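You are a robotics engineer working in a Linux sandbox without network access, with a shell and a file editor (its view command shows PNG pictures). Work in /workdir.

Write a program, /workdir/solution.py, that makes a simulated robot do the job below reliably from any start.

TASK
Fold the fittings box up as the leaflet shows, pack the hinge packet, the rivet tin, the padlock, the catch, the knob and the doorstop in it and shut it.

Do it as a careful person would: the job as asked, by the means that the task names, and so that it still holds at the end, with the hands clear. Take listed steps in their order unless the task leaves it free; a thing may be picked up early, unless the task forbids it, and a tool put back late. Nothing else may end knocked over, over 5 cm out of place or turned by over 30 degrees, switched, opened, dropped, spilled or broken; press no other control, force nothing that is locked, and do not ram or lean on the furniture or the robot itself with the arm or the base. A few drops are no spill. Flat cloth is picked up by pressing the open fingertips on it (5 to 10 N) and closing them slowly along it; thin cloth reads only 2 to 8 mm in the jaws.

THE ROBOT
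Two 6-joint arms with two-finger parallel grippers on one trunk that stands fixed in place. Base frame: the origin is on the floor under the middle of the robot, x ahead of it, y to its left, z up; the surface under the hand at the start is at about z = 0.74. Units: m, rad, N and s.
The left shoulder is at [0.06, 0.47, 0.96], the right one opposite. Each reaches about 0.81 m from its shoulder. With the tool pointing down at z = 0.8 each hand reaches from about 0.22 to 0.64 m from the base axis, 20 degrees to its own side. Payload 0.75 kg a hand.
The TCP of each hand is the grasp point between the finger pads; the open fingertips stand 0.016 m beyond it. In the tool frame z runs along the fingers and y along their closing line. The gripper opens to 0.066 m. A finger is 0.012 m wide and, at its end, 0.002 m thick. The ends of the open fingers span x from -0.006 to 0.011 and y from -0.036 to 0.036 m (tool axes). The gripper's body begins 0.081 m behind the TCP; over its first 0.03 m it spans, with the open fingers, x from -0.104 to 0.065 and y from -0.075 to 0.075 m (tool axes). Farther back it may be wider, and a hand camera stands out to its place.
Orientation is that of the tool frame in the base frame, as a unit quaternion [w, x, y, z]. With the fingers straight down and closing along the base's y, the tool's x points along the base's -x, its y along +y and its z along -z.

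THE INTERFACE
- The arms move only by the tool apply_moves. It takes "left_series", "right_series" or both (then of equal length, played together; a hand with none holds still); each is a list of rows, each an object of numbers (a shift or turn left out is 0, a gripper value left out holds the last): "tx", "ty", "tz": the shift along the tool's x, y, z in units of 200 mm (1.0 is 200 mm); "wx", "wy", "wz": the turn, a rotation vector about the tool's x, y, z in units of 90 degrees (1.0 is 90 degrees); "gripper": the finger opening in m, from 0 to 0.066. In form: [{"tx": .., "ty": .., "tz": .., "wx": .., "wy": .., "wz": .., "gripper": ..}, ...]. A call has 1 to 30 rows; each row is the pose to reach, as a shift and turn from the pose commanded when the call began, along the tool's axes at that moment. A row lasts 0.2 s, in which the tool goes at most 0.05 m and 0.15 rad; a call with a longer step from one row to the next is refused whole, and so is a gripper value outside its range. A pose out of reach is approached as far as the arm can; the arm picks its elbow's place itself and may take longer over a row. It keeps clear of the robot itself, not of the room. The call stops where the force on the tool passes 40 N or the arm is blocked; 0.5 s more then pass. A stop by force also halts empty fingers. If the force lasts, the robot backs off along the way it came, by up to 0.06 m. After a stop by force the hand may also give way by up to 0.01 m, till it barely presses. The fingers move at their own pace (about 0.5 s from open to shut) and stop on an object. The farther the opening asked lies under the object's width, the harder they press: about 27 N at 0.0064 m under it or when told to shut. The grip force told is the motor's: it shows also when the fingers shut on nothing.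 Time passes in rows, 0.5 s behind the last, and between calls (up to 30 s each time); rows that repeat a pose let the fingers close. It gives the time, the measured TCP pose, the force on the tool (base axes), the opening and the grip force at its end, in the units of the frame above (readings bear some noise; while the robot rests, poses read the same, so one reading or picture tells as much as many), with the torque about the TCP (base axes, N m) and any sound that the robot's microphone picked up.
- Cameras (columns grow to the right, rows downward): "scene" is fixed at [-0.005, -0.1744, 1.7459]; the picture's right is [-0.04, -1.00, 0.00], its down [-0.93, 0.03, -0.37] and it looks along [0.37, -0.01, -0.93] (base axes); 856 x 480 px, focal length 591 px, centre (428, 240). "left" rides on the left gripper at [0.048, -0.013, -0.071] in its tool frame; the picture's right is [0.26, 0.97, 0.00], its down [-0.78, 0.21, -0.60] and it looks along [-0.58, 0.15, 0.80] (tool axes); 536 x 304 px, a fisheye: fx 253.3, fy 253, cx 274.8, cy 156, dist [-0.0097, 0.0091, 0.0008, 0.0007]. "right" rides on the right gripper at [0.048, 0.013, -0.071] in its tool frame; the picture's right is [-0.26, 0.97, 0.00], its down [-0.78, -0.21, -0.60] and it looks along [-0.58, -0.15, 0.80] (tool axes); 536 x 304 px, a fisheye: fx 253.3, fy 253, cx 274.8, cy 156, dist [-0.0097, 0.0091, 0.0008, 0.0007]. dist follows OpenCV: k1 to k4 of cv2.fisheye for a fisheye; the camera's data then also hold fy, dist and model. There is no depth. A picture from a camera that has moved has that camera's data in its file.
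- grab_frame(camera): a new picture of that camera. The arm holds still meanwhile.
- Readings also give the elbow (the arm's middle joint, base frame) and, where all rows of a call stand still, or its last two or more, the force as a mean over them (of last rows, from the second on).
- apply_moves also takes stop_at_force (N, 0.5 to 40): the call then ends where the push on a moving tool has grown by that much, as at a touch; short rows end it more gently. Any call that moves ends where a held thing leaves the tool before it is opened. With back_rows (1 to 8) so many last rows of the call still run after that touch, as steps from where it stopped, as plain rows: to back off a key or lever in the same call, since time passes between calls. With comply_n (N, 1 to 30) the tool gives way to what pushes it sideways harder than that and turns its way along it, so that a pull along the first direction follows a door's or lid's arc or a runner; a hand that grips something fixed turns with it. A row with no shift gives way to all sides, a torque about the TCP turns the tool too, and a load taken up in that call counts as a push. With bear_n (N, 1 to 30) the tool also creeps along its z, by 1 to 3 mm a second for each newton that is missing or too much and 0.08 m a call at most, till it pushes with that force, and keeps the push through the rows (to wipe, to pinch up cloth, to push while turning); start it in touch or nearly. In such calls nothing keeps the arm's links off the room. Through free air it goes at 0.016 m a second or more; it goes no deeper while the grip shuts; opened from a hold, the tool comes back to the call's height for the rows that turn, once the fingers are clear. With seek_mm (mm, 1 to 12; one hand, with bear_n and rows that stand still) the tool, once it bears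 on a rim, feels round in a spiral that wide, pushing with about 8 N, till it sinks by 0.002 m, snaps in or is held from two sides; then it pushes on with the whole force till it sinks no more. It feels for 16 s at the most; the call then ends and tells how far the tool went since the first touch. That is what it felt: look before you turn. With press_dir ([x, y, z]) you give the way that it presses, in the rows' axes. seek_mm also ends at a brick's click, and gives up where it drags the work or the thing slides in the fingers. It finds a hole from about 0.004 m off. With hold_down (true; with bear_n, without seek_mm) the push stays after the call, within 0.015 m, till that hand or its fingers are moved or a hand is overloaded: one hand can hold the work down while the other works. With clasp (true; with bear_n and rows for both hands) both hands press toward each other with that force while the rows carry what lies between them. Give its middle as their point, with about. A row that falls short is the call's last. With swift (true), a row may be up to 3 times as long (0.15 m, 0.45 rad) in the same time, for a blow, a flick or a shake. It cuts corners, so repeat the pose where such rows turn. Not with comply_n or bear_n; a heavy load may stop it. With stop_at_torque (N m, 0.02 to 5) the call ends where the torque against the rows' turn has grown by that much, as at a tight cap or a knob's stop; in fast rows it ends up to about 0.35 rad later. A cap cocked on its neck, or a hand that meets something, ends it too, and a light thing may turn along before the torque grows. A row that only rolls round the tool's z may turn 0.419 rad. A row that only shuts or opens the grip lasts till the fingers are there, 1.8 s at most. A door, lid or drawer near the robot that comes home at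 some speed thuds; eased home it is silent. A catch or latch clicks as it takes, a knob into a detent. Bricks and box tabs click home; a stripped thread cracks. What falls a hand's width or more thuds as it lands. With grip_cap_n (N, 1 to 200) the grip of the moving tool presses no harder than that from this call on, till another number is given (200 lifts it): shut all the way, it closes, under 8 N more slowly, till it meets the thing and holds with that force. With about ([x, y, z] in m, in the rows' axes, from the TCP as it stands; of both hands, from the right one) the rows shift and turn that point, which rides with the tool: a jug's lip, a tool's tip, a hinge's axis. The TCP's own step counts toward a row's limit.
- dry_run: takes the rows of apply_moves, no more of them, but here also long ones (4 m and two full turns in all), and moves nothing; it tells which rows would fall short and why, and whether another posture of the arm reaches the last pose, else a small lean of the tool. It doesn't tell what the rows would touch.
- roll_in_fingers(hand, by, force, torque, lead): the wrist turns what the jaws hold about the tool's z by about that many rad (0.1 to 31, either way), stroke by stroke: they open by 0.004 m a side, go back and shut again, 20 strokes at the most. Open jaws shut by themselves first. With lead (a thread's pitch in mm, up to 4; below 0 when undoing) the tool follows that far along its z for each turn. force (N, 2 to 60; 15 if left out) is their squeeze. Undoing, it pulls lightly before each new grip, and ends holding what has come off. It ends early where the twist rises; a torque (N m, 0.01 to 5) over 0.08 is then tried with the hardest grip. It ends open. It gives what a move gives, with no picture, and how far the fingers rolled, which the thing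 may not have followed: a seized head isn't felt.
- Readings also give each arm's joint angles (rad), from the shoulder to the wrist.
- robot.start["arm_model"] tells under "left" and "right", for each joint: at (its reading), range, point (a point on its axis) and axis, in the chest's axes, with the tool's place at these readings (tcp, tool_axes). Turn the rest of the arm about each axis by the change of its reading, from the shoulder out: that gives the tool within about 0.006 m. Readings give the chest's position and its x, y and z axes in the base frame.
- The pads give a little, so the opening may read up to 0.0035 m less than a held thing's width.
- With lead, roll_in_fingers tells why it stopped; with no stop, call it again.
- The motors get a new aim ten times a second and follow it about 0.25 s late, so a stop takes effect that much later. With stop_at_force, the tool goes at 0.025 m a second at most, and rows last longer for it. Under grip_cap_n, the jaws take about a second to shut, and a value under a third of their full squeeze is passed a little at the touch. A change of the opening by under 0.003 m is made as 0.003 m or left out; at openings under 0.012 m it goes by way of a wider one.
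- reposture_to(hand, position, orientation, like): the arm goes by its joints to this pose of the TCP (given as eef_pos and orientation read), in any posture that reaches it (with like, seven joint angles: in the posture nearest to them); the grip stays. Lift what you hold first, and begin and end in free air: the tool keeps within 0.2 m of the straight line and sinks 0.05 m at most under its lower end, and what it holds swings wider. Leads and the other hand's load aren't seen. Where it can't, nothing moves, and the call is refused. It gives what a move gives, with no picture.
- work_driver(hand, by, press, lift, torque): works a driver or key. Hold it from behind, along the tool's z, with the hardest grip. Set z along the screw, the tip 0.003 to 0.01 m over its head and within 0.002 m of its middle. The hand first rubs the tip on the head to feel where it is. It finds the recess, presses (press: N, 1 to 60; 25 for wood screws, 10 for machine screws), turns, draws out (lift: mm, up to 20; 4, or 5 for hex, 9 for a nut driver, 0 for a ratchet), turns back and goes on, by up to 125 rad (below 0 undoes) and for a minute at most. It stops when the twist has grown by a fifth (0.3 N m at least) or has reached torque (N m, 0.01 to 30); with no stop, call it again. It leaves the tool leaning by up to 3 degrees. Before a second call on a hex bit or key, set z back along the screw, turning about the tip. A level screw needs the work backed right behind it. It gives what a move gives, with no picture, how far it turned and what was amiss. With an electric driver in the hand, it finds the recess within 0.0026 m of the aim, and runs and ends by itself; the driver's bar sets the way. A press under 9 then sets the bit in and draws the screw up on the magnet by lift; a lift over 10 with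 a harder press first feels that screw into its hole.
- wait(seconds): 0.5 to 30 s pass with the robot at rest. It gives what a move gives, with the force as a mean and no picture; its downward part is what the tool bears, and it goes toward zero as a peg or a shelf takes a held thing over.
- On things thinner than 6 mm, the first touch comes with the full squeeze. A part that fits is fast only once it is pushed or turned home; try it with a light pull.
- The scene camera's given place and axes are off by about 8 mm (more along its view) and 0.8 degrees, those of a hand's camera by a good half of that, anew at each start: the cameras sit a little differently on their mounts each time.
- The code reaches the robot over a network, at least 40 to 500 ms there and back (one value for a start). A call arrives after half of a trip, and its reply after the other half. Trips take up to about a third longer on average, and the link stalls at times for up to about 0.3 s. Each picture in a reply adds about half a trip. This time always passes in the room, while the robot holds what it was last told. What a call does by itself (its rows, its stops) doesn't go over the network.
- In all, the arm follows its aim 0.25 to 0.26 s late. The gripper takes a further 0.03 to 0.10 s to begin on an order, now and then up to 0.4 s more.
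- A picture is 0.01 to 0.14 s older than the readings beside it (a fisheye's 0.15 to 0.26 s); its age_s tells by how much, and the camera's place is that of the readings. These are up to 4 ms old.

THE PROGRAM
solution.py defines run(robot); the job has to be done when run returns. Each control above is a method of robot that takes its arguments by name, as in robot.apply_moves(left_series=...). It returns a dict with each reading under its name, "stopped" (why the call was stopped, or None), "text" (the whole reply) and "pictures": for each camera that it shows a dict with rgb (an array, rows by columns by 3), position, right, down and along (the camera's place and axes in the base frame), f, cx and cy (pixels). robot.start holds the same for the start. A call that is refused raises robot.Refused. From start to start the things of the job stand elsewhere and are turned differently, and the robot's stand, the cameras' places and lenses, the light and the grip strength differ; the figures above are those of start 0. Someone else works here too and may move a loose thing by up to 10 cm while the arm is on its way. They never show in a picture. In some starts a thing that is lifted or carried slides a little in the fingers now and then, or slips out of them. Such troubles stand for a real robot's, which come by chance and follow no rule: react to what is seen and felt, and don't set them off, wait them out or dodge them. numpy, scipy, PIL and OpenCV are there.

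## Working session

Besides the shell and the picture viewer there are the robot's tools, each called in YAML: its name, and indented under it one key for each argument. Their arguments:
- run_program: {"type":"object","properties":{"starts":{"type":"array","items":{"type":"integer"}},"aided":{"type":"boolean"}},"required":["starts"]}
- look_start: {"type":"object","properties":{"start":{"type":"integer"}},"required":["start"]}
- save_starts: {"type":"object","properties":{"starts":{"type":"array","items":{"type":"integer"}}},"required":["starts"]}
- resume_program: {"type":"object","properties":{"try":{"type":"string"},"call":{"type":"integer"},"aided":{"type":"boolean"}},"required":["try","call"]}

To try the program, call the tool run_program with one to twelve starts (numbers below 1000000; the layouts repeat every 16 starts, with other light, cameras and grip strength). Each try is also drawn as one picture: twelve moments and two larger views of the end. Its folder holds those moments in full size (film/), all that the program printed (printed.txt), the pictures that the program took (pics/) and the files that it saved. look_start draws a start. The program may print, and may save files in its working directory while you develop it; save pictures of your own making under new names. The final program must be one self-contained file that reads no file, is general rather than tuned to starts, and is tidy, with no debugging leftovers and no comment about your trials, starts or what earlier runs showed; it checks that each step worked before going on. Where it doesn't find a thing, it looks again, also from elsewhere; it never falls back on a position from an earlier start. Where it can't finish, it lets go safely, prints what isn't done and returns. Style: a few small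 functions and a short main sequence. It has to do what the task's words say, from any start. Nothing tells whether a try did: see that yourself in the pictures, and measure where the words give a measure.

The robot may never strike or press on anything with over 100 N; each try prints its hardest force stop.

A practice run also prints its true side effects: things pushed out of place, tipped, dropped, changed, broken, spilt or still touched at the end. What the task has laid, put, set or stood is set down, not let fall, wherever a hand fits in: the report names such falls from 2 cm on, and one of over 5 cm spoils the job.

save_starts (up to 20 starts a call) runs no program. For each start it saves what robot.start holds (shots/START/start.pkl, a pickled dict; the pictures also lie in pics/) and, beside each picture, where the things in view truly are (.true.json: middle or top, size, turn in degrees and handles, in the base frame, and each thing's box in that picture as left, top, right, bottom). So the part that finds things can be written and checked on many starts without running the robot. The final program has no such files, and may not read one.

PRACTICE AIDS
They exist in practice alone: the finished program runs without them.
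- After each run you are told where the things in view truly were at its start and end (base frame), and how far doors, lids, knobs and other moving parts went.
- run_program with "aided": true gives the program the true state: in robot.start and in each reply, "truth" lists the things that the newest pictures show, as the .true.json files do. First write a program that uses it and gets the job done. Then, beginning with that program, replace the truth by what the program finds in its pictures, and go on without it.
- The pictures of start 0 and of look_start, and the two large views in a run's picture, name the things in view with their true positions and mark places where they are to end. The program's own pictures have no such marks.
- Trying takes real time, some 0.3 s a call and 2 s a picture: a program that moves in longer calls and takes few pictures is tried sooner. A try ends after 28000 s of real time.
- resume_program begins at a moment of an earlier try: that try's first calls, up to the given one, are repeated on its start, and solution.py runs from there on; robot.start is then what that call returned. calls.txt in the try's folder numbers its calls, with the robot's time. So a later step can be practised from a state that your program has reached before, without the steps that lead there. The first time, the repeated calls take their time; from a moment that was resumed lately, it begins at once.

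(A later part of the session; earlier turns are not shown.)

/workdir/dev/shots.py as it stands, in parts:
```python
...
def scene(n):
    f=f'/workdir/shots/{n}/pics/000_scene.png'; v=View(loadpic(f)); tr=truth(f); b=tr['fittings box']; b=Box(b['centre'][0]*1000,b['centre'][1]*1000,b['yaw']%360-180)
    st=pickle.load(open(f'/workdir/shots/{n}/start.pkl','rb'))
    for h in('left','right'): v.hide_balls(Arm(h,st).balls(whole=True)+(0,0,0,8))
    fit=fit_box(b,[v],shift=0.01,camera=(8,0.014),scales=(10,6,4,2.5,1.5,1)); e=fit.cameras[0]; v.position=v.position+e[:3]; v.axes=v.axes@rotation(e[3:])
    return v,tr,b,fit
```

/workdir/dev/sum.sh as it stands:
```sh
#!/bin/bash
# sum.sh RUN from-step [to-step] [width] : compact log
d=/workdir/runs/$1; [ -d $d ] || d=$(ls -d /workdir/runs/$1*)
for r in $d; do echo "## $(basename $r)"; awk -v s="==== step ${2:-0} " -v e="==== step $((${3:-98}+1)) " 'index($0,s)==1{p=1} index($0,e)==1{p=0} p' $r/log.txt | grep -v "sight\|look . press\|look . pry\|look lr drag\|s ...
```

```bash
cd /workdir; dev/sum.sh 089_start81 4 6 200; dev/sum.sh 089_start72 0 12 220 | grep -B3 -A2 "FAILED"; grep "plan " runs/089_start72/log.txt
```

```text
## 089_start81
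==== step 4 call 246 t566 cpu41 00:45 the front wall
254 t580 state lean0.5 [390 50 1] fs=77 ns=83 ffe=80 nfe=81 nbe=-10 l[ 10 149 11]e[-1 6 0]w66F[-9 14 15] r[ 3 -59 6]e[ 0 -1 0]w65F[-3 -2 22]
255 t581 state lean0.8 [390 50 1] fs=77 ns=83 ffe=80 nfe=81 nbe=-10 l[ 10 149 11]e[0 0 0]w66F[ 3 7 15] r[ 3 -59 6]e[0 0 0]w65F[ 5 2 21]
256 t582 state lean1 [390 50 1] fs=77 ns=83 ffe=80 nfe=81 nbe=-10 l[ 10 149 11]e[0 0 0]w66F[-1 11 12] r[ 3 -59 6]e[0 0 0]w65F[-2 -3 22]
258 t589 state pried [390 50 1] fs=77 ns=83 ffe=80 nfe=81 nbe=-10 l[ -1 111 72]e[-11 -22 5]w66F[-1 1 -7] r[ 3 -59 6]e[0 0 0]w65F[ 1 -2 22]
267 t600 state lean0.5 [390 49 1] fs=77 ns=83 ffe=80 nfe=81 nbe=-10 l[ 10 147 11]e[-1 4 0]w66F[-8 15 18] r[ 3 -59 5]e[0 0 0]w65F[-4 -3 23]
268 t602 state lean0.8 [390 49 1] fs=77 ns=83 ffe=80 nfe=81 nbe=-10 l[ 10 147 11]e[0 0 0]w66F[ 0 10 15] r[ 3 -58 6]e[0 0 0]w66F[ 3 0 20]
269 t603 state lean1 [390 49 1] fs=77 ns=83 ffe=80 nfe=81 nbe=-10 l[ 10 147 11]e[0 0 0]w66F[ 1 12 16] r[ 3 -58 6]e[0 0 0]w65F[-1 -4 20]
271 t609 state pried [390 49 1] fs=77 ns=83 ffe=80 nfe=81 nbe=-10 l[ -2 105 73]e[-12 -26 5]w66F[-1 1 -6] r[ 3 -59 6]e[0 0 0]w65F[ 4 1 22]
282 t623 state lean0.5 [390 49 1] fs=77 ns=83 ffe=80 nfe=81 nbe=-10 l[ 11 147 11]e[0 5 0]w66F[-13 16 21] r[ 3 -59 5]e[0 0 0]w65F[-1 -1 21]
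283 t625 state lean0.8 [390 49 1] fs=77 ns=83 ffe=80 nfe=81 nbe=-10 l[ 11 147 11]e[0 0 0]w66F[ 0 9 18] r[ 3 -60 5]e[0 0 0]w65F[-4 -2 23]
284 t626 state lean1 [390 49 1] fs=77 ns=83 ffe=80 nfe=81 nbe=-10 l[ 11 147 11]e[0 0 0]w66F[-5 14 18] r[ 3 -60 5]e[0 0 0]w65F[ 0 -1 21]
286 t632 state pried [390 48 0] F=22 T=12 I=11 fs=77 ns=83 ffe=80 nfe=81 nbe=-10 l[ 7 123 70]e[ -1 -10 2]w66F[ 0 6 -6] r[ 4 -59 5]e[ 0 -1 0]w66F[ 0 -2 24]
293 t651 state bent [391 47 0] F=91 T=7 I=6 fs=77 ns=81 ffe=92 nfe=81 nbe=-10 l[ 8 28 107]e[ 0 -2 0]w66F[-6 8 3] r[ 3 -59 6]e[ 0 -1 0]w66F[-1 1 24]
298 t656 look lr bend 0.38 [395 40 0] [ 4.5 -7.4 -0.2] F=52/51
302 t674 state bent [391 47 0] F=23 I=10 fs=76 ns=81 ffe=80 nfe=81 nbe=-10 l[ 9 113 23]e[-1 -1 1]w8F[-1 -1 5] r[ 3 -59 6]e[ 0 -1 0]w66F[ 0 1 24]
307 t679 look lr prefold_wall 0.34 [396 39 0] [ 5.2 -8.3 -0.1] F=35/35 T=50/48 I=-2/1
==== step 5 call 307 t679 cpu45 00:48 locking the front wall
311 t690 state 85 [391 47 0] F=78 T=68 I=4 fs=76 ns=81 ffe=93 nfe=89 nbe=-10 l[ 9 82 57]e[-1 3 -2]w66F[-7 9 5] r[ 3 -59 6]e[ 0 -1 0]w66F[-1 1 24]
314 t694 state 112 [391 47 0] F=85 I=27 fs=76 ns=81 ffe=93 nfe=90 nbe=-10 l[13 53 34]e[4 7 1]w48F[-7 9 10] r[ 3 -59 6]e[ 0 -1 0]w66F[-1 1 24]
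317 t699 state 160 [391 48 0] F=89 I=59 fs=76 ns=81 ffe=90 nfe=90 nbe=-10 l[11 57 21]e[1 2 3]w24F[-6 4 -1] r[ 3 -59 6]e[0 0 1]w66F[ 5 6 18]
320 t703 state low [391 48 0] F=89 I=57 fs=76 ns=81 ffe=90 nfe=90 nbe=-10 l[11 56 18]e[ 1 -5 6]w27F[ 5 -9 3] r[ 3 -59 6]e[0 0 1]w66F[ 5 5 17]
322 t707 state pinched [390 49 1] F=89 I=68 fs=76 ns=81 ffe=90 nfe=90 nbe=-10 l[11 57 24]e[-1 -9 6]w20F[ 10 -18 -14] r[ 2 -60 7]e[0 0 1]w65F[-2 1 18]
326 t712 state low [390 48 1] F=89 I=60 fs=90 ns=81 ffe=90 nfe=90 nbe=-10 l[17 58 24]e[ 5 -3 12]w23F[-8 10 7] r[ 3 -59 6]e[0 0 1]w65F[ 4 7 16]
328 t716 state pinched [387 50 2] F=89 I=67 fs=90 ns=81 ffe=90 nfe=90 nbe=-10 l[16 58 30]e[ 0 -6 6]w18F[ 12 -17 -14] r[ 3 -59 7]e[-1 1 2]w65F[ 3 5 18]
331 t720 state low [387 50 2] F=90 I=60 fs=90 ns=81 ffe=90 nfe=90 nbe=-10 l[23 57 25]e[ 7 -1 14]w21F[-10 12 9] r[ 3 -60 6]e[-2 1 1]w65F[ 2 4 17]
333 t724 state pinched [383 52 4] F=89 I=67 fs=90 ns=81 ffe=90 nfe=90 nbe=-10 l[24 58 32]e[ 2 -4 5]w18F[ 14 -18 -14] r[ 3 -61 7]e[-3 2 2]w66F[ 0 4 18]
336 t729 state low [383 51 4] F=90 I=61 fs=90 ns=81 ffe=91 nfe=91 nbe=-10 l[29 58 25]e[ 8 1 13]w22F[-8 12 9] r[ 3 -60 6]e[-4 2 1]w66F[ 2 4 16]
338 t733 state pinched [381 53 5] F=89 I=69 fs=90 ns=81 ffe=90 nfe=90 nbe=-10 l[29 58 31]e[ 4 -2 6]w18F[ 12 -15 -8] r[ 3 -62 7]e[-4 3 2]w66F[ 0 4 19]
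343 t738 look lr lock_front 0.41 [386 42 4] [ 4.5 -9.5 0.1] F=53/52 T=45/56 I=50/39 fs=82/89 nfe=81/90
343 t738 FAILED the tabs do not click ['lock_front:1843'] l[ 24 54 115]e[ 1 -2 9]w31F[ 0 -1 -8] r[ 3 -61 6]e[-4 2 1]w66F[ 0 3 19]
352 t762 item hinge packet [ 494 -380 740 315] 0.54 [ 8. -3.5 0. -1. ]
352 t762 look S review 0.47 [388 48 4] [ 6.4 -3. 0.1] T=44/56 I=50/39
361 t789 look S inspect 0.50 [387 44 4] [ 4.6 -6.9 -0.1] F=52/52 T=51/56 I=45/39
361 t789 look S inspect 0.50 [387 44 4] [ 4.6 -7. -0.1] T=53/56
361 t789 look S inspect 0.50 [387 44 4] [ 4.6 -7. -0.1] I=38/39
361 t789 look S inspect 0.50 [387 44 4] [ 4.6 -7. -0.1] F=51/52
361 t789 look S inspect 0.50 [387 44 4] [ 4.6 -7. -0.1] T=60/56
370 t830 FAILED stopped in row 10 (left hand): FORCE 40 N ['lock_front:1839', 'roll_wall:1556', 'move:854', 'play:839'] l[10 44 61]e[0 0 0]w48F[-4 4 2] r[ 5 -61 6]e[0 0 0]w66F[-1 -2 3]
379 t851 look S review 0.45 [388 43 4] [ 4.8 -6.1 -0.4] I=57/38 nfe=98/88
388 t878 look S inspect 0.41 [387 42 3] [ 4.2 -7.3 -0.7] F=50/52 T=77/52 I=64/38 nfe=106/83
388 t878 look S inspect 0.47 [387 42 3] [ 3.8 -7.2 -0.6] T=45/52 I=45/38 nfe=99/83
388 t878 look S inspect 0.48 [387 42 3] [ 3.9 -7.1 -0.6] I=39/38 nfe=99/83
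388 t878 look S inspect 0.48 [387 42 3] [ 3.9 -7.1 -0.6] F=52/52 nfe=99/83
388 t878 look S inspect 0.48 [387 42 3] [ 4. -7.2 -0.6] T=54/52 nfe=99/83
396 t918 FAILED stopped in row 7 (left hand): FORCE 40 N ['lock_front:1839', 'roll_wall:1556', 'move:854', 'play:839'] l[ 8 62 60]e[0 0 0]w45F[ 2 -4 4] r[ 4 -61 6]e[0 0 0]w66F[-3 -3 2]
257 t604 look lr bend 0.43 [395 67 0] [ 0.5 -3.6 -0.8] ns=87/86 nfe=-5/-12 nbe=-5/-12
==== step 3 call 257 t604 cpu43 00:45 the front ears
 route 259 right 21 38 [-26, 109]
258 t608 FAILED no way is clear ['fold_front_ears:1826', 'drag:1349', 'press:1299', 'travel:1031', 'park:1039', 'travel:1034', 'route:904'] l[-18 1 87]e[-1 -4 -1]w66F[-6 6 3] r[-5 -5 16]e[ -2 -5 -16]w40F[ 12 15 -16]
268 t638 look S review 0.49 [398 69 0] [ 2.9 -3.8 -0.1]
295 t692 look l fold_ear 0.54 [393 44 0] [-0.2 -2.9 -1.1] nfe=-12/-12
--
408 t932 state pried [386 17 0] fbe=-3 nbe=-12 l[ 1 -162 6]e[0 1 0]w40F[ 8 -5 19] r[ 2 -250 34]e[-3 30 6]w66F[-1 0 -7]
419 t945 state lean0.5 [385 18 0] fbe=-3 nbe=-12 l[ 2 -161 7]e[-1 2 0]w39F[ 3 -3 19] r[ 6 -282 5]e[ 1 -4 0]w66F[ -4 -14 18]
420 t946 state lean0.8 [385 18 0] fbe=-3 nbe=-12 l[ 2 -161 7]e[0 0 0]w39F[ 16 -16 16] r[ 7 -282 5]e[1 0 0]w66F[ -4 -15 22]
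421 t948 FAILED stopped in row 1 (right hand): FORCE 40 N ['lift_flap:1855', 'fold:1462', 'pry:1417', 'move:854', 'play:839'] l[ 1 -161 7]e[0 0 0]w40F[-7 8 2] r[ 8 -281 6]e[0 0 0]w66F[2 2 2]
432 t974 look S review 0.46 [382 14 -1] [-0.1 -4.7 -1.1]
442 t1004 look S inspect 0.46 [383 16 -1] [ 0.8 -3.2 -1. ] P=3/3
--
541 t1216 state pinched [385 44 1] P=30 l[-8 32 42]e[ -9 4 -16]w40F[ 3 -1 3] r[ 2 -297 100]e[ 1 -1 4]w0F[-1 0 3]
544 t1225 state bent [385 44 1] P=30 l[-9 33 40]e[-10 5 -18]w40F[0 1 2] r[ 3 -89 214]e[-2 0 -1]w0F[ -9 -13 -4]
549 t1231 look lr swing_flap 0.45 [386 41 0] [ 1.5 -2.8 -0.9] B=-1/-0 P=30/30
549 t1231 FAILED the back wall does not stay up ['fold_back:1862'] l[-10 33 39]e[-11 5 -19]w40F[0 0 2] r[ 3 -298 187]e[ 2 -1 1]w36F[ 1 2 -7]
557 t1254 look S review 0.47 [385 39 0] [ 0.1 -4.9 -1.4]
567 t1286 look S inspect 0.49 [386 41 0] [ 0.6 -2.6 -1.2] B=0/-0 L=-0/0
--
762 t1721 item catch [264 438 740 49] 0.83 [ 6.5 -2.5 0. 4. ]
767 t1727 item catch [264 438 740 46] 0.82 [ 6.5 -2.5 0. 1. ]
789 t1763 item knob [638 274 740 0] 0.92 [ 5.5 -7. 0. 0. ]
789 t1763 FAILED the knob is out of reach ['pack_all:1882', 'pack:1265', 'carry:1215', 'approach:1176'] l[227 214 46]e[1 0 3]w54F[-4 3 -4]
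795 t1776 item knob [630 268 740 0] 0.52 [ -3. -13. 0. 0.]
795 t1776 look S review 0.43 [386 40 -1] [-1.4 -5.2 -0.3] P=73/64
798 t1780 look S pack_all 0.43 [387 40 -1] [-0.1 -4.7 -0.3] P=73/64
802 t1793 item knob [638 273 740 0] 0.93 [ 5. -8. 0. 0.]
802 t1793 FAILED the knob is out of reach ['pack_all:1882', 'pack:1265', 'carry:1215', 'approach:1176'] l[220 220 44]e[0 0 0]w54F[ 3 -2 4]
808 t1805 item knob [634 270 740 0] 0.50 [ 1.5 -10.5 0. 0. ]
808 t1805 look S review 0.43 [388 40 -1] [ 0.6 -4.7 -0.3] P=73/64
811 t1810 look S pack_all 0.43 [388 41 -1] [ 1.1 -4.4 -0.3] P=73/64
811 t1810 FAILED the knob is out of reach ['pack_all:1882', 'pack:1265', 'carry:1215', 'approach:1176'] 
32 t98 plan hinge packet 23.7 ('right', [0.0, 0.0, -1.0], [410, -438, 740, 135])
49 t132 plan padlock 24.0 ('right', [0.0, 0.0, -1.0], [545, -432, 740, 0])
59 t150 plan padlock 23.2 ('right', [0.0, 0.0, -1.0], [545, -432, 740, 45])
65 t166 plan padlock 21.6 ('right', [0.14, 0.02, -0.99], [545, -432, 740, 0])
70 t176 plan padlock 23.2 ('right', [0.0, 0.0, -1.0], [545, -432, 740, 45])
72 t184 plan padlock 23.9 ('right', [0.0, 0.0, -1.0], [545, -432, 740, 0])
85 t211 plan catch 16.8 ('left', [-0.52, -0.12, -0.85], [268, 438, 740, 45])
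90 t227 plan catch 16.5 ('left', [-0.53, 0.0, -0.85], [268, 438, 740, 225])
110 t258 plan doorstop 20.2 ('left', [0.0, 0.0, -1.0], [258, 322, 740, 45])
693 t1581 plan hinge packet 9.4 ('right', [0.0, 0.0, -1.0], [331, 21, 743, 89])
693 t1581 plan hinge packet 9.4 ('right', [0.0, 0.0, -1.0], [331, 21, 743, 89])
710 t1619 plan rivet tin 6.0 ('right', [0.07, 0.12, -0.99], [435, 5, 743, 89])
710 t1619 plan rivet tin 6.0 ('right', [0.07, 0.12, -0.99], [435, 5, 743, 89])
731 t1659 plan padlock 20.3 ('right', [0.0, 0.0, -1.0], [381, 14, 743, 89])
731 t1659 plan padlock 20.3 ('right', [0.0, 0.0, -1.0], [381, 14, 743, 89])
736 t1669 plan padlock 20.3 ('right', [0.0, 0.0, -1.0], [381, 14, 743, 89])
754 t1700 plan catch 8.7 ('left', [0.0, 0.0, -1.0], [436, 60, 743, 89])
754 t1700 plan catch 8.7 ('left', [0.0, 0.0, -1.0], [436, 60, 743, 89])
762 t1721 plan catch 8.0 ('left', [0.0, 0.0, -1.0], [436, 60, 743, 89])
784 t1755 plan knob -38.1 ('left', [0.6, 0.22, -0.77], [333, 82, 743, -91])
784 t1755 plan knob -7.3 ('left', [0.49, 0.41, -0.77], [400, 312, 740, 45])
789 t1763 plan knob -inf None
798 t1780 plan knob -27.3 ('left', [0.41, 0.34, -0.85], [336, 82, 743, 89])
798 t1780 plan knob -5.2 ('left', [0.6, 0.22, -0.77], [400, 312, 740, 45])
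802 t1793 plan knob -inf None
811 t1810 plan knob -inf None
811 t1810 plan knob -inf None
```

```bash
cd /workdir; for r in runs/089_*; do echo "## $(basename $r) $(grep 'look lr prefold' $r/log.txt | sed -E 's/.*prefold_wall [0-9.]* \[[^]]*\] //; s/ F=.*//' | head -1)"; awk '/==== step 5 /{p=1} /==== step 6 /{p=0} p' $r/log.txt | grep 'state\|heard' | sed -E 's/^[0-9]* t[0-9]* state //; s/\[[^]]*\] F/F/; s/ r\[.*//; s/ [fn]be=[-0-9/]*//g; s/ +/ /g; s/ ffe=9[01] nfe=90//' | head -11 | cut -c1-120; done
```

```text
## 089_start63 [-4.9  2.8  0.5]
85 F=79 T=66 I=5 fs=77 ns=78 ffe=93 nfe=91 l[-3 93 57]e[-1 2 -3]w66F[-8 7 6]
112 F=87 T=94 I=18 fs=77 ns=78 ffe=93 nfe=93 l[ 4 63 34]e[5 5 1]w48F[-6 7 9]
160 F=89 T=98 I=61 fs=77 ns=78 l[ 1 71 21]e[2 2 3]w25F[-4 4 5]
low F=89 T=97 I=62 fs=77 ns=78 l[-2 69 13]e[-1 -5 1]w28F[ 4 -6 5]
pinched F=90 T=71 I=109 fs=77 ns=78 l[-2 74 15]e[-3 -5 2]w8F[ 4 -9 -4]
 !! 350 heard: click, click
dragged F=90 T=80 I=100 fs=77 ns=78 l[-9 74 1]e[-10 -4 -10]w9F[ 8 -11 15]
## 089_start72 [ 1.6 -3.2 -0.5]
85 F=77 T=69 I=4 fs=79 ns=81 ffe=90 nfe=87 l[ 7 87 58]e[ 1 3 -1]w66F[-8 8 5]
112 F=88 T=97 I=19 fs=79 ns=81 ffe=93 nfe=90 l[11 58 32]e[ 5 6 -1]w48F[-7 6 8]
160 F=89 T=98 I=61 fs=79 ns=81 l[ 9 63 21]e[3 2 3]w24F[-6 5 6]
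low F=89 T=97 I=62 fs=79 ns=81 l[ 7 62 14]e[ 0 -4 3]w28F[ 3 -6 7]
pinched F=90 T=76 I=104 fs=79 ns=81 l[ 7 67 18]e[-1 -5 3]w8F[ 8 -13 -9]
 !! 365 heard: click, click
dragged F=90 T=83 I=98 fs=79 ns=81 l[ 3 68 3]e[ -7 -3 -10]w9F[ 7 -11 14]
## 089_start75 [ 3.7 -3.8  0.1]
85 F=78 T=69 I=4 fs=76 ns=79 ffe=94 nfe=90 l[ 9 84 59]e[1 1 0]w66F[-8 8 4]
112 F=91 T=98 I=12 fs=90 ns=79 ffe=92 nfe=92 l[12 53 33]e[4 3 1]w48F[-7 7 7]
160 F=89 T=97 I=56 fs=90 ns=79 l[13 61 24]e[ 5 -1 6]w24F[-6 4 2]
low F=89 T=97 I=57 fs=90 ns=79 l[11 61 19]e[ 3 -6 7]w28F[ 6 -7 2]
pinched F=89 T=81 I=86 fs=89 ns=79 l[10 64 25]e[ 0 -9 6]w16F[ 11 -16 -12]
low F=89 T=88 I=73 fs=89 ns=79 l[16 63 23]e[ 6 -4 11]w20F[-9 11 7]
pinched F=89 T=71 I=103 fs=88 ns=79 l[16 65 30]e[ 3 -5 6]w11F[ 9 -12 -14]
low F=89 T=71 I=104 fs=88 ns=79 l[19 64 22]e[ 7 -1 10]w18F[-7 10 5]
pinched F=90 T=71 I=109 fs=88 ns=79 l[19 67 28]e[ 2 -3 6]w8F[ 12 -16 -14]
 !! 360 heard: click, click
dragged F=90 T=80 I=100 fs=89 ns=79 l[17 68 19]e[-1 -1 -1]w9F[ 5 -6 14]
## 089_start76 [-3.1 -0.7 -0.5]
85 F=77 T=65 I=5 fs=77 ns=78 ffe=89 nfe=88 l[ 4 88 58]e[ 2 2 -1]w66F[-7 7 5]
112 F=86 T=92 I=12 fs=77 ns=78 ffe=101 nfe=100 l[ 8 57 37]e[6 3 5]w48F[-6 8 15]
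160 F=89 T=97 I=58 fs=77 ns=78 l[ 6 63 21]e[ 4 -2 3]w25F[ 2 -5 -3]
low F=89 T=97 I=63 fs=77 ns=78 l[ 3 65 15]e[ 1 -4 3]w28F[ 8 -10 1]
pinched F=89 T=72 I=102 fs=77 ns=78 l[ 4 66 24]e[ 0 -8 9]w12F[ 4 -10 -9]
low F=89 T=71 I=102 fs=77 ns=78 l[ 8 69 20]e[6 1 8]w18F[-7 8 3]
pinched F=90 T=71 I=109 fs=77 ns=78 l[ 8 68 25]e[ 1 -4 5]w8F[ 11 -19 -12]
 !! 289 heard: click, click
dragged F=90 T=80 I=100 fs=77 ns=78 l[ 6 69 15]e[-4 -2 -3]w9F[ 4 -8 13]
## 089_start77 [-3.   4.4  1. ]
85 F=76 T=69 I=4 fs=76 ns=80 ffe=90 nfe=86 l[ 0 96 58]e[ 0 5 -1]w66F[-9 8 4]
112 F=86 T=90 I=27 fs=76 ns=90 ffe=92 nfe=89 l[ 5 67 33]e[5 8 1]w48F[-7 8 9]
160 F=89 T=98 I=62 fs=76 ns=90 l[ 4 72 22]e[4 2 4]w23F[-6 4 7]
low F=89 T=97 I=63 fs=90 ns=90 l[ 2 71 16]e[ 2 -4 4]w27F[ 6 -8 8]
pinched F=90 T=74 I=106 fs=90 ns=89 l[ 3 76 18]e[-1 -3 2]w8F[ 8 -16 -9]
 !! 335 heard: click, click
dragged F=90 T=81 I=99 fs=90 ns=89 l[-1 76 6]e[-7 -3 -8]w9F[ 5 -9 13]
## 089_start78 [-0.5  2.8  0.1]
85 F=73 T=73 I=4 fs=78 ns=79 ffe=89 nfe=88 l[ 6 94 58]e[ 3 3 -1]w66F[-8 8 5]
112 F=84 T=88 I=28 fs=78 ns=79 ffe=93 nfe=91 l[12 64 36]e[8 6 3]w48F[-8 9 10]
160 F=89 T=98 I=62 fs=78 ns=79 l[11 70 24]e[7 1 6]w25F[-5 4 7]
low F=89 T=96 I=63 fs=78 ns=79 l[ 8 69 17]e[ 4 -4 5]w28F[ 4 -7 7]
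pinched F=90 T=70 I=110 fs=78 ns=79 l[ 8 73 21]e[ 1 -5 4]w8F[ 9 -14 -10]
 !! 305 heard: click, click
dragged F=90 T=81 I=100 fs=78 ns=79 l[ 5 73 8]e[-4 -4 -8]w9F[ 6 -10 13]
## 089_start79 [-2.9  2.7  0.4]
85 F=78 T=67 I=4 fs=76 ns=80 ffe=91 nfe=89 l[ 2 93 58]e[ 1 3 -1]w66F[-8 7 6]
112 F=90 T=98 I=13 fs=76 ns=80 ffe=92 nfe=91 l[ 6 62 33]e[5 5 1]w48F[-7 7 8]
160 F=90 T=98 I=60 fs=76 ns=80 l[ 5 68 21]e[4 1 3]w25F[-5 5 7]
low F=89 T=97 I=61 fs=90 ns=80 l[ 1 68 14]e[ 0 -5 3]w28F[ 4 -5 6]
pinched F=90 T=70 I=110 fs=90 ns=80 l[ 0 73 17]e[-1 -5 2]w8F[ 7 -12 -9]
 !! 354 heard: click, click
dragged F=90 T=81 I=99 fs=90 ns=80 l[-6 73 2]e[ -8 -4 -11]w9F[ 7 -11 13]
## 089_start80 [ 2.4 -1.9 -0.1]
85 F=77 T=68 I=5 fs=76 ns=80 ffe=92 nfe=87 l[ 8 89 57]e[ 1 4 -2]w66F[-7 8 5]
112 F=85 T=92 I=16 fs=92 ns=89 ffe=99 nfe=89 l[14 59 38]e[7 6 6]w48F[-9 11 17]
160 F=89 T=98 I=62 fs=90 ns=89 l[13 66 23]e[6 2 5]w25F[-4 4 7]
low F=89 T=96 I=64 fs=90 ns=89 l[10 64 15]e[ 3 -4 4]w29F[ 5 -8 7]
pinched F=89 T=85 I=80 fs=90 ns=89 l[ 8 64 19]e[-2 -8 3]w18F[ 9 -17 -2]
low F=89 T=85 I=80 fs=89 ns=89 l[11 64 14]e[ 0 -2 2]w22F[-7 6 5]
pinched F=90 T=71 I=109 fs=88 ns=89 l[11 68 16]e[-1 -3 2]w9F[ 5 -12 -8]
 !! 347 heard: click, click
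dragged F=90 T=81 I=99 fs=88 ns=89 l[ 6 68 3]e[ -7 -2 -10]w9F[ 4 -10 14]
## 089_start81 [ 5.2 -8.3 -0.1]
85 F=78 T=68 I=4 fs=76 ns=81 ffe=93 nfe=89 l[ 9 82 57]e[-1 3 -2]w66F[-7 9 5]
112 F=85 T=88 I=27 fs=76 ns=81 ffe=93 nfe=90 l[13 53 34]e[4 7 1]w48F[-7 9 10]
160 F=89 T=96 I=59 fs=76 ns=81 l[11 57 21]e[1 2 3]w24F[-6 4 -1]
low F=89 T=97 I=57 fs=76 ns=81 l[11 56 18]e[ 1 -5 6]w27F[ 5 -9 3]
pinched F=89 T=93 I=68 fs=76 ns=81 l[11 57 24]e[-1 -9 6]w20F[ 10 -18 -14]
low F=89 T=94 I=60 fs=90 ns=81 l[17 58 24]e[ 5 -3 12]w23F[-8 10 7]
pinched F=89 T=94 I=67 fs=90 ns=81 l[16 58 30]e[ 0 -6 6]w18F[ 12 -17 -14]
low F=90 T=96 I=60 fs=90 ns=81 l[23 57 25]e[ 7 -1 14]w21F[-10 12 9]
pinched F=89 T=94 I=67 fs=90 ns=81 l[24 58 32]e[ 2 -4 5]w18F[ 14 -18 -14]
low F=90 T=96 I=61 fs=90 ns=81 ffe=91 nfe=91 l[29 58 25]e[ 8 1 13]w22F[-8 12 9]
pinched F=89 T=92 I=69 fs=90 ns=81 l[29 58 31]e[ 4 -2 6]w18F[ 12 -15 -8]
## 089_start82 [ 1.5 -3.3 -0.1]
85 F=77 T=68 I=4 fs=73 ns=79 ffe=94 nfe=89 l[10 88 58]e[ 3 4 -1]w66F[-9 8 5]
112 F=84 T=92 I=12 fs=73 ns=79 ffe=106 nfe=89 l[15 60 41]e[9 8 9]w48F[-10 14 20]
160 F=91 T=31 I=95 fs=92 ns=79 ffe=104 nfe=97 l[15 57 39]e[ 9 -5 21]w31F[-8 8 23]
low F=89 T=81 I=83 fs=92 ns=79 l[ 8 69 13]e[2 1 1]w34F[ 2 -4 5]
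pinched F=90 T=71 I=110 fs=92 ns=79 l[ 9 70 13]e[ 0 -3 0]w9F[ 9 -16 -9]
dragged F=90 T=80 I=101 fs=92 ns=79 l[ 9 69 12]e[-1 -3 1]w9F[ 5 -10 22]
 !! 399 heard: click, click
low F=90 T=81 I=98 fs=92 ns=79 l[12 69 11]e[ 2 3 -1]w18F[ 0 1 -7]
pinched F=90 T=81 I=99 fs=92 ns=79 l[12 69 12]e[ 3 -3 1]w8F[ 10 -15 -4]
dragged F=90 T=81 I=99 fs=92 ns=79 l[ 9 70 5]e[-1 -2 -4]w9F[ 7 -11 17]
## 089_start83 [-3.6  1.3 -0.5]
85 F=73 T=70 I=4 fs=76 ns=80 ffe=88 nfe=85 l[ 4 92 59]e[3 3 0]w66F[-6 7 4]
112 F=84 T=92 I=16 fs=76 ns=80 ffe=99 nfe=94 l[ 9 61 39]e[8 4 7]w48F[-8 10 15]
160 F=89 T=97 I=63 fs=90 ns=80 l[10 69 24]e[9 1 6]w24F[-5 3 6]
low F=89 T=97 I=63 fs=90 ns=80 l[ 7 68 19]e[ 6 -4 7]w28F[ 5 -7 8]
pinched F=89 T=76 I=94 fs=90 ns=80 l[ 7 67 26]e[ 0 -7 7]w14F[ 9 -17 -8]
low F=89 T=71 I=103 fs=89 ns=80 l[12 71 14]e[6 2 3]w18F[-8 8 4]
pinched F=90 T=70 I=110 fs=88 ns=80 l[11 71 17]e[ 3 -3 2]w9F[ 11 -17 -10]
 !! 305 heard: click, click
dragged F=90 T=80 I=100 fs=88 ns=80 l[12 71 13]e[ 0 -2 0]w9F[-1 -2 21]
## 089_start84 [ 5.   4.4 -0.3]
85 F=78 T=67 I=5 fs=76 ns=78 ffe=92 nfe=90 l[ 9 94 58]e[-1 3 -1]w66F[-7 8 6]
112 F=84 T=89 I=26 fs=92 ns=89 ffe=96 nfe=89 l[15 63 36]e[5 4 3]w48F[-7 8 13]
160 F=89 T=97 I=60 fs=90 ns=89 l[12 68 23]e[ 2 -1 5]w25F[-5 2 0]
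low F=89 T=97 I=62 fs=90 ns=90 l[11 69 18]e[ 1 -5 6]w28F[ 6 -7 3]
pinched F=89 T=79 I=89 fs=90 ns=90 l[11 68 26]e[-3 -9 7]w16F[ 10 -18 -12]
low F=89 T=86 I=78 fs=89 ns=90 l[18 69 22]e[ 4 -3 11]w19F[-7 7 7]
pinched F=89 T=71 I=104 fs=88 ns=90 l[17 71 29]e[-1 -5 6]w12F[ 11 -17 -13]
low F=89 T=70 I=104 fs=88 ns=90 l[22 73 19]e[4 3 8]w18F[-8 9 4]
pinched F=90 T=70 I=110 fs=88 ns=90 l[21 73 28]e[ 1 -3 8]w9F[ 11 -17 -11]
 !! 371 heard: click, click
dragged F=90 T=80 I=100 fs=89 ns=90 l[18 73 15]e[-5 0 -3]w9F[ 4 -7 11]
```

```bash
cd /workdir; for r in runs/089_* runs/088_start6[4-9]; do echo "$(basename $r): $(awk '/==== step 2 /{p=1} /==== step 3 /{p=0} p' $r/log.txt | grep 'state bent\|look lr bend' | sed -E 's/.*state bent \[[^]]*\]/B/; s/.*look lr bend [0-9.]* \[[^]]*\] (\[[^]]*\]).*/L\1/; s/ r\[.*//; s/ [fn]be=[-0-9/]*//g; s/ +/ /g' | tr '\n' '|' | cut -c1-230)"; done; echo;  for r in runs/089_*; do echo "$(basename $r): $(awk '/==== step 3 /{p=1} /==== step 5 /{p=0} p' $r/log.txt | grep 'state bent' | sed -E 's/.*state bent \[[^]]*\]/B/; s/ l\[.*//; s/ [fn]be=[-0-9/]*//g; s/ +/ /g' | tr '\n' '|' | cut -c1-230)"; done
```

```text
089_start63: B fs=142 ffe=-15 l[52 16 32]e[5 3 4]w31F[10 -3 8]|L[-6.2 2.8 0.3]|B fs=83 ns=144 nfe=-22 l[-55 14 33]e[ 4 -1 3]w30F[-6 8 12]|L[-6.6 2.9 0.7]|
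089_start72: B fs=142 ffe=-16 l[56 6 32]e[4 1 5]w30F[ 8 -4 10]|L[ 0.5 -3.9 -0.2]|B fs=83 ns=147 ffe=-4 nfe=-28 l[-47 9 33]e[5 1 3]w30F[-5 6 12]|L[ 0.5 -3.6 -0.8]|
089_start75: B fs=139 ffe=-9 l[59 7 34]e[5 2 6]w31F[10 -5 6]|L[ 2.3 -4.9 0. ]|B fs=81 ns=144 nfe=-23 l[-47 6 34]e[ 3 -1 4]w30F[-6 6 11]|L[ 3.1 -5.1 0. ]|
089_start76: B fs=140 ffe=-12 l[52 14 33]e[2 4 6]w31F[12 -5 6]|L[-3.3 -0.1 -0.1]|B fs=82 ns=143 nfe=-19 l[-54 11 31]e[ 3 -1 1]w30F[-6 9 11]|B fs=140 ns=83 ffe=-10 nfe=-6 l[49 15 36]e[ 0 -1 9]w30F[11 -6 4]|L[-2.7 0.2 0.7]|
089_start77: B fs=139 ffe=-8 l[50 18 36]e[4 3 9]w30F[0 0 6]|L[-5.1 4.2 1.5]|B fs=81 ns=144 nfe=-22 l[-55 15 34]e[4 0 4]w30F[-5 6 12]|L[-5. 3.9 1.5]|
089_start78: B fs=143 ffe=-19 l[55 14 33]e[4 1 5]w30F[ 5 -2 11]|L[-0.7 2.8 0.9]|B fs=84 ns=145 ffe=-6 nfe=-24 l[-53 14 32]e[1 0 2]w30F[-7 6 12]|L[-0.4 2.2 0.5]|
089_start79: B fs=140 ffe=-12 l[51 14 34]e[5 3 6]w31F[12 -6 6]|L[-4.7 1.6 0.4]|B fs=82 ns=146 nfe=-26 l[-55 13 31]e[2 0 2]w30F[-5 8 11]|L[-5.6 2.2 0.3]|
089_start80: B fs=138 ffe=-8 l[55 10 35]e[3 2 8]w31F[11 -6 4]|L[ 1.9 -3. 0.2]|B fs=81 ns=146 nfe=-27 l[-47 6 33]e[ 4 -1 4]w30F[-5 7 11]|L[ 2.3 -2.6 0.6]|
089_start81: B fs=139 ffe=-10 l[56 2 37]e[1 0 9]w31F[10 -7 4]|L[ 2.9 -8.1 -0.2]|B fs=82 ns=145 nfe=-24 l[-45 2 32]e[4 0 3]w30F[-6 7 11]|L[ 3.2 -8.9 -0.3]|
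089_start82: B fs=138 ffe=-7 l[58 9 36]e[4 3 8]w30F[11 -4 5]|L[ 2.1 -4. -0.5]|B fs=80 ns=145 nfe=-24 l[-47 8 34]e[ 4 -1 4]w30F[-6 6 11]|L[ 1.3 -3.3 0.2]|
089_start83: B fs=138 ffe=-6 l[52 13 35]e[4 2 8]w31F[12 -6 4]|L[-3.2 0.1 -0.7]|B fs=80 ns=146 nfe=-27 l[-53 11 33]e[2 0 3]w30F[-6 8 11]|L[-2. -0.7 -0.2]|
089_start84: B fs=139 ffe=-9 l[61 16 35]e[5 3 7]w31F[13 -4 5]|L[ 5.2 2.6 -0.2]|B fs=81 ns=144 nfe=-21 l[-46 14 34]e[ 2 -1 4]w30F[-7 7 11]|L[4.5 3.5 0.3]|
088_start64: B fs=152 ffe=-48 l[52 11 26]e[2 0 4]w31F[ 6 -2 15]|L[ 0.2 -0.2 0.3]|B fs=87 ns=148 ffe=-23 nfe=-35 l[-48 11 30]e[4 3 3]w29F[-6 6 12]|L[ 1.4 -1. -0.1]|
088_start65: B fs=159 ffe=-72 l[55 5 25]e[2 1 2]w31F[ 8 -5 14]|L[ 3.7 -6.3 -1.1]|B fs=90 ns=152 ffe=-36 nfe=-47 l[-45 6 27]e[2 1 1]w29F[-6 6 12]|L[ 3.2 -6.1 -0.9]|
088_start66: B fs=160 ffe=-74 l[52 10 23]e[2 4 1]w31F[ 0 1 16]|L[ 0.4 -2. 0.1]|B fs=93 ns=150 ffe=-40 nfe=-40 l[-48 10 29]e[3 1 3]w30F[-6 9 12]|L[-0.2 -1.9 0.1]|
088_start67: B fs=159 ffe=-73 l[47 12 22]e[2 1 0]w30F[ 9 -4 13]|L[-3.9 -0.8 -0.2]|B fs=92 ns=149 ffe=-37 nfe=-35 l[-55 11 29]e[2 0 3]w30F[-8 7 12]|L[-4.1 0.1 -0.3]|
088_start68: B fs=148 ffe=-31 l[59 16 28]e[5 2 5]w30F[ 4 0 16]|L[2.6 2.3 0.4]|B fs=86 ns=152 ffe=-14 nfe=-49 l[-43 15 28]e[4 0 2]w30F[-6 7 11]|L[ 1.9 3.3 -0.7]|
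088_start69: B fs=159 ffe=-72 l[49 4 24]e[1 2 1]w31F[ 8 -4 13]|L[-1.7 -7. -1.2]|B fs=91 ns=148 ffe=-36 nfe=-32 l[-54 7 29]e[1 1 2]w30F[-8 8 13]|L[-3. -6.6 -1.6]|

089_start63: B fs=75 ns=80 nfe=137|B fs=78 ns=80 ffe=135 nfe=80|B F=88 T=14 I=6 fs=78 ns=78 ffe=89 nfe=80|B F=24 T=81 I=11 fs=77 ns=78 ffe=79 nfe=80|
089_start72: B fs=83 ns=84 ffe=-4 nfe=137|B fs=80 ns=83 ffe=138 nfe=81|B F=91 T=7 I=6 fs=80 ns=81 ffe=91 nfe=81|B F=23 T=83 I=10 fs=79 ns=81 ffe=81 nfe=81|
089_start75: B fs=72 ns=81 nfe=139|B fs=77 ns=80 ffe=136 nfe=82|B F=91 T=8 I=6 fs=76 ns=80 ffe=94 nfe=82|B F=16 T=86 I=11 fs=76 ns=80 ffe=79 nfe=82|
089_start76: B fs=82 ns=79 nfe=138|B fs=78 ns=78 ffe=136 nfe=81|B F=89 T=6 I=6 fs=77 ns=78 ffe=89 nfe=81|B F=24 T=77 I=12 fs=77 ns=78 ffe=79 nfe=81|
089_start77: B fs=81 ns=81 nfe=140|B fs=79 ns=81 ffe=136 nfe=82|B F=89 T=13 I=6 fs=78 ns=80 ffe=90 nfe=82|B F=22 T=85 I=10 fs=76 ns=80 ffe=80 nfe=82|
089_start78: B fs=84 ns=80 ffe=-6 nfe=135|B fs=80 ns=80 ffe=135 nfe=80|B F=88 T=11 I=5 fs=79 ns=79 ffe=89 nfe=79|B F=18 T=86 I=10 fs=78 ns=79 ffe=79 nfe=80|
089_start79: B fs=82 ns=82 nfe=136|B fs=77 ns=81 ffe=137 nfe=80|B F=90 T=9 I=6 fs=77 ns=80 ffe=91 nfe=80|B F=24 T=81 I=11 fs=76 ns=80 ffe=80 nfe=80|
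089_start80: B fs=81 ns=83 nfe=139|B fs=78 ns=82 ffe=140 nfe=82|B F=91 T=8 I=6 fs=76 ns=81 ffe=92 nfe=82|B F=21 T=82 I=11 fs=76 ns=81 ffe=82 nfe=82|
089_start81: B fs=82 ns=84 nfe=137|B fs=78 ns=83 ffe=136 nfe=81|B F=91 T=7 I=6 fs=77 ns=81 ffe=92 nfe=81|B F=23 T=83 I=10 fs=76 ns=81 ffe=80 nfe=81|
089_start82: B fs=80 ns=83 nfe=136|B fs=75 ns=82 ffe=142 nfe=80|B F=91 T=7 I=6 fs=73 ns=79 ffe=92 nfe=79|B F=22 T=84 I=10 fs=73 ns=79 ffe=83 nfe=80|
089_start83: B fs=80 ns=83 nfe=136|B fs=77 ns=82 ffe=138 nfe=80|B F=91 T=7 I=6 fs=76 ns=80 ffe=92 nfe=80|B F=18 T=84 I=11 fs=76 ns=80 ffe=81 nfe=80|
089_start84: B fs=81 ns=79 nfe=136|B fs=78 ns=79 ffe=137 nfe=80|B F=91 T=8 I=6 fs=76 ns=78 ffe=92 nfe=92|B F=20 T=81 I=12 fs=76 ns=78 ffe=80 nfe=80|
```

```bash
cd /workdir; dev/sum.sh 089_start76 0 12 220 | grep -B4 -A3 "FAILED stopped"; grep "item " runs/089_start76/log.txt | head -8;  for s in 63 84 82; do dev/sum.sh 089_start$s 0 12 220 | grep -B3 -A1 "FAILED stopped"; done; ls runs/089_start76/pics | grep scene.png | tr '\n' ' ' | cut -c1-400; cat dev/zm.py
```

```text
102 t196 state lean1 [419 63 0] fs=82 l[-116 13 3]e[ 0 0 -2]w66F[-18 4 13] r[-6 -1 5]e[-2 -1 0]w38F[20 17 17]
104 t202 state pried [421 60 0] fs=82 ns=34 l[-108 14 32]e[ 3 -3 0]w66F[-15 2 -3] r[-7 0 6]e[-1 -3 0]w38F[14 10 19]
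111 t216 state bent [422 60 0] fs=82 ns=143 nfe=-19 nbe=-19 l[-54 11 31]e[ 3 -1 1]w30F[-6 9 11] r[-7 -1 6]e[ 0 -4 0]w40F[ 4 4 23]
 route 115 left 21 10 [-23, -15]
115 t222 FAILED stopped in row 8 (left hand): FORCE 40 N (hand on the other arm) ['fold_sides:1822', 'fold:1464', 'bend:1448', 'travel:1034', 'swing:917', 'play:839'] l[-78 5 108]e[0 0 0]w65F[ 2 -3 -2] r[-3 -3 6]e[0 0 0]
125 t245 item catch [ 649 -185 740 330] 0.53 [ 283. -499. 0. -70.]
125 t245 item doorstop [ 440 -417 740 0] 0.13 [ 139. -679. 0. 0.]
125 t245 item padlock [ 574 -272 740 17] 0.44 [ 0.2 -0.3 0. 4. ]
5 t8 item doorstop [ 435 -422  740    0] 0.13 [ 134. -684.    0.    0.]
5 t8 item padlock [ 562 -277  740    0] 0.44 [-10.8  -5.3   0.  -13. ]
5 t8 item knob [442 420 740   0] 0.41 [ -1.5 123.5   0.    0. ]
21 t42 item catch [ 646 -182  740  330] 0.59 [ 280.5 -496.     0.   -70. ]
21 t42 item doorstop [ 438 -370  740    0] 0.13 [ 137.  -632.5    0.     0. ]
21 t42 item padlock [ 565 -264  740   -4] 0.45 [ -8.3   7.2   0.  -17. ]
21 t42 item knob [445 428 740   0] 0.36 [  1.  131.5   0.    0. ]
43 t79 item hinge packet None 0.00 None
148 t329 state bent [411 64 2] fs=142 ffe=-15 fbe=-15 l[52 16 32]e[5 3 4]w31F[10 -3 8] r[-1 1 6]e[-3 -1 0]w40F[ 0 2 22]
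154 t336 look lr bend 0.49 [405 67 2] [-6.2 2.8 0.3] fs=81/83 ffe=-5/-2 fbe=-1/-1
162 t348 state lean0.5 [410 61 2] fs=83 l[-123 21 3]e[-4 4 -2]w66F[-11 8 11] r[-2 2 6]e[-3 -2 0]w38F[13 12 18]
163 t349 FAILED stopped in row 3 (right hand): FORCE 40 N ['fold_sides:1822', 'fold:1462', 'pry:1417', 'move:854', 'play:839'] l[-120 22 4]e[0 0 0]w66F[0 0 0] r[-2 2 6]e[0 0 0]w40F[-1 -1 2]
173 t374 item doorstop [414 648 740 0] 0.31 [-252. 364.5 0. 0. ]
170 t358 state bent [419 61 2] fs=139 ffe=-9 fbe=-9 l[61 16 35]e[5 3 7]w31F[13 -4 5] r[4 1 6]e[-2 0 0]w39F[-2 0 26]
176 t365 look lr bend 0.53 [424 64 2] [ 5.2 2.6 -0.2] fs=82/82 ffe=-5/-1 fbe=-2/-1
182 t377 state lean0.5 [418 59 2] fs=81 l[-113 14 6]e[-4 -1 1]w66F[-15 10 14] r[3 2 5]e[-2 -1 0]w38F[ 0 0 22]
183 t379 FAILED stopped in row 3 (right hand): FORCE 40 N ['fold_sides:1822', 'fold:1462', 'pry:1417', 'move:854', 'play:839'] l[-111 14 7]e[0 0 0]w66F[-1 4 0] r[4 2 6]e[0 0 0]w40F[-1 -2 0]
192 t399 look S review 0.54 [419 61 2] [6.1 4.1 0.3]
172 t375 state bent [419 71 1] fs=138 ffe=-7 fbe=-7 l[58 9 36]e[4 3 8]w30F[11 -4 5] r[ 3 -3 6]e[-2 -1 0]w39F[ 2 6 21]
178 t382 look lr bend 0.51 [421 67 1] [ 2.1 -4. -0.5] fs=81/81 ffe=-5/-1 fbe=-1/-1
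186 t395 state lean0.5 [417 68 1] fs=81 l[-117 13 4]e[-6 2 -1]w66F[-12 7 19] r[ 2 -2 6]e[-2 -2 0]w38F[ 0 1 22]
187 t397 FAILED stopped in row 4 (right hand): FORCE 40 N ['fold_sides:1822', 'fold:1462', 'pry:1417', 'move:854', 'play:839'] l[-115 14 5]e[0 0 0]w66F[-3 6 0] r[ 2 -3 7]e[0 0 0]w40F[-4 -4 2]
196 t418 look S review 0.57 [413 63 1] [ 1.7 -2.7 0.2]
000_scene.png 006_scene.png 007_scene.png 027_scene.png 043_scene.png 054_scene.png 055_scene.png 077_scene.png 099_scene.png 107_scene.png 127_scene.png 135_scene.png 150_scene.png 177_scene.png 196_scene.png 218_scene.png 236_scene.png 247_scene.png 262_scene.png 277_scene.png 285_scene.png 294_scene.png 303_scene.png 306_scene.png 309_scene.png 312_scene.png 314_scene.png 317_scene.png 319_scen
from lib import *
T=[]
for s in sys.argv[2:]:
    run,n=s.split(':'); f=glob.glob(f'/workdir/runs/{run}/pics/{n}_*.png')[0]
    im=np.clip(255*(cv2.imread(f)/255)**0.6,0,255).astype(np.uint8)
    im=im[130:290,290:570] if 'scene' in f else cv2.rotate(im,cv2.ROTATE_180)[70:300,90:490]
    T.append(label(cv2.resize(im,(800,460),interpolation=cv2.INTER_CUBIC),s))
sheet(T,int(sys.argv[1]))
```

```bash
cd /workdir; python3 - <<'E'
import glob,cv2,numpy as np
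fs=['runs/089_start76/pics/006_scene.png',sorted(glob.glob('runs/089_start76/pics/*scene.png'))[-1],sorted(glob.glob('runs/089_start63/pics/*scene.png'))[-1],sorted(glob.glob('runs/089_start72/pics/*scene.png'))[-1]]
ims=[cv2.imread(f) for f in fs]
cv2.imwrite('tmp/a.png',np.vstack([np.hstack(ims[:2]),np.hstack(ims[2:])]))
E
cat runs/089_start76/pics/006_scene.json
```

```text
{"position": [-0.223, 0.3294, 1.52], "right": [-0.6134, -0.7898, 0.0], "down": [-0.5289, 0.4107, -0.7427], "along": [0.5866, -0.4555, -0.6696], "f": 519.5, "cx": 428.0, "cy": 240.0, "age_s": 0.077}
```

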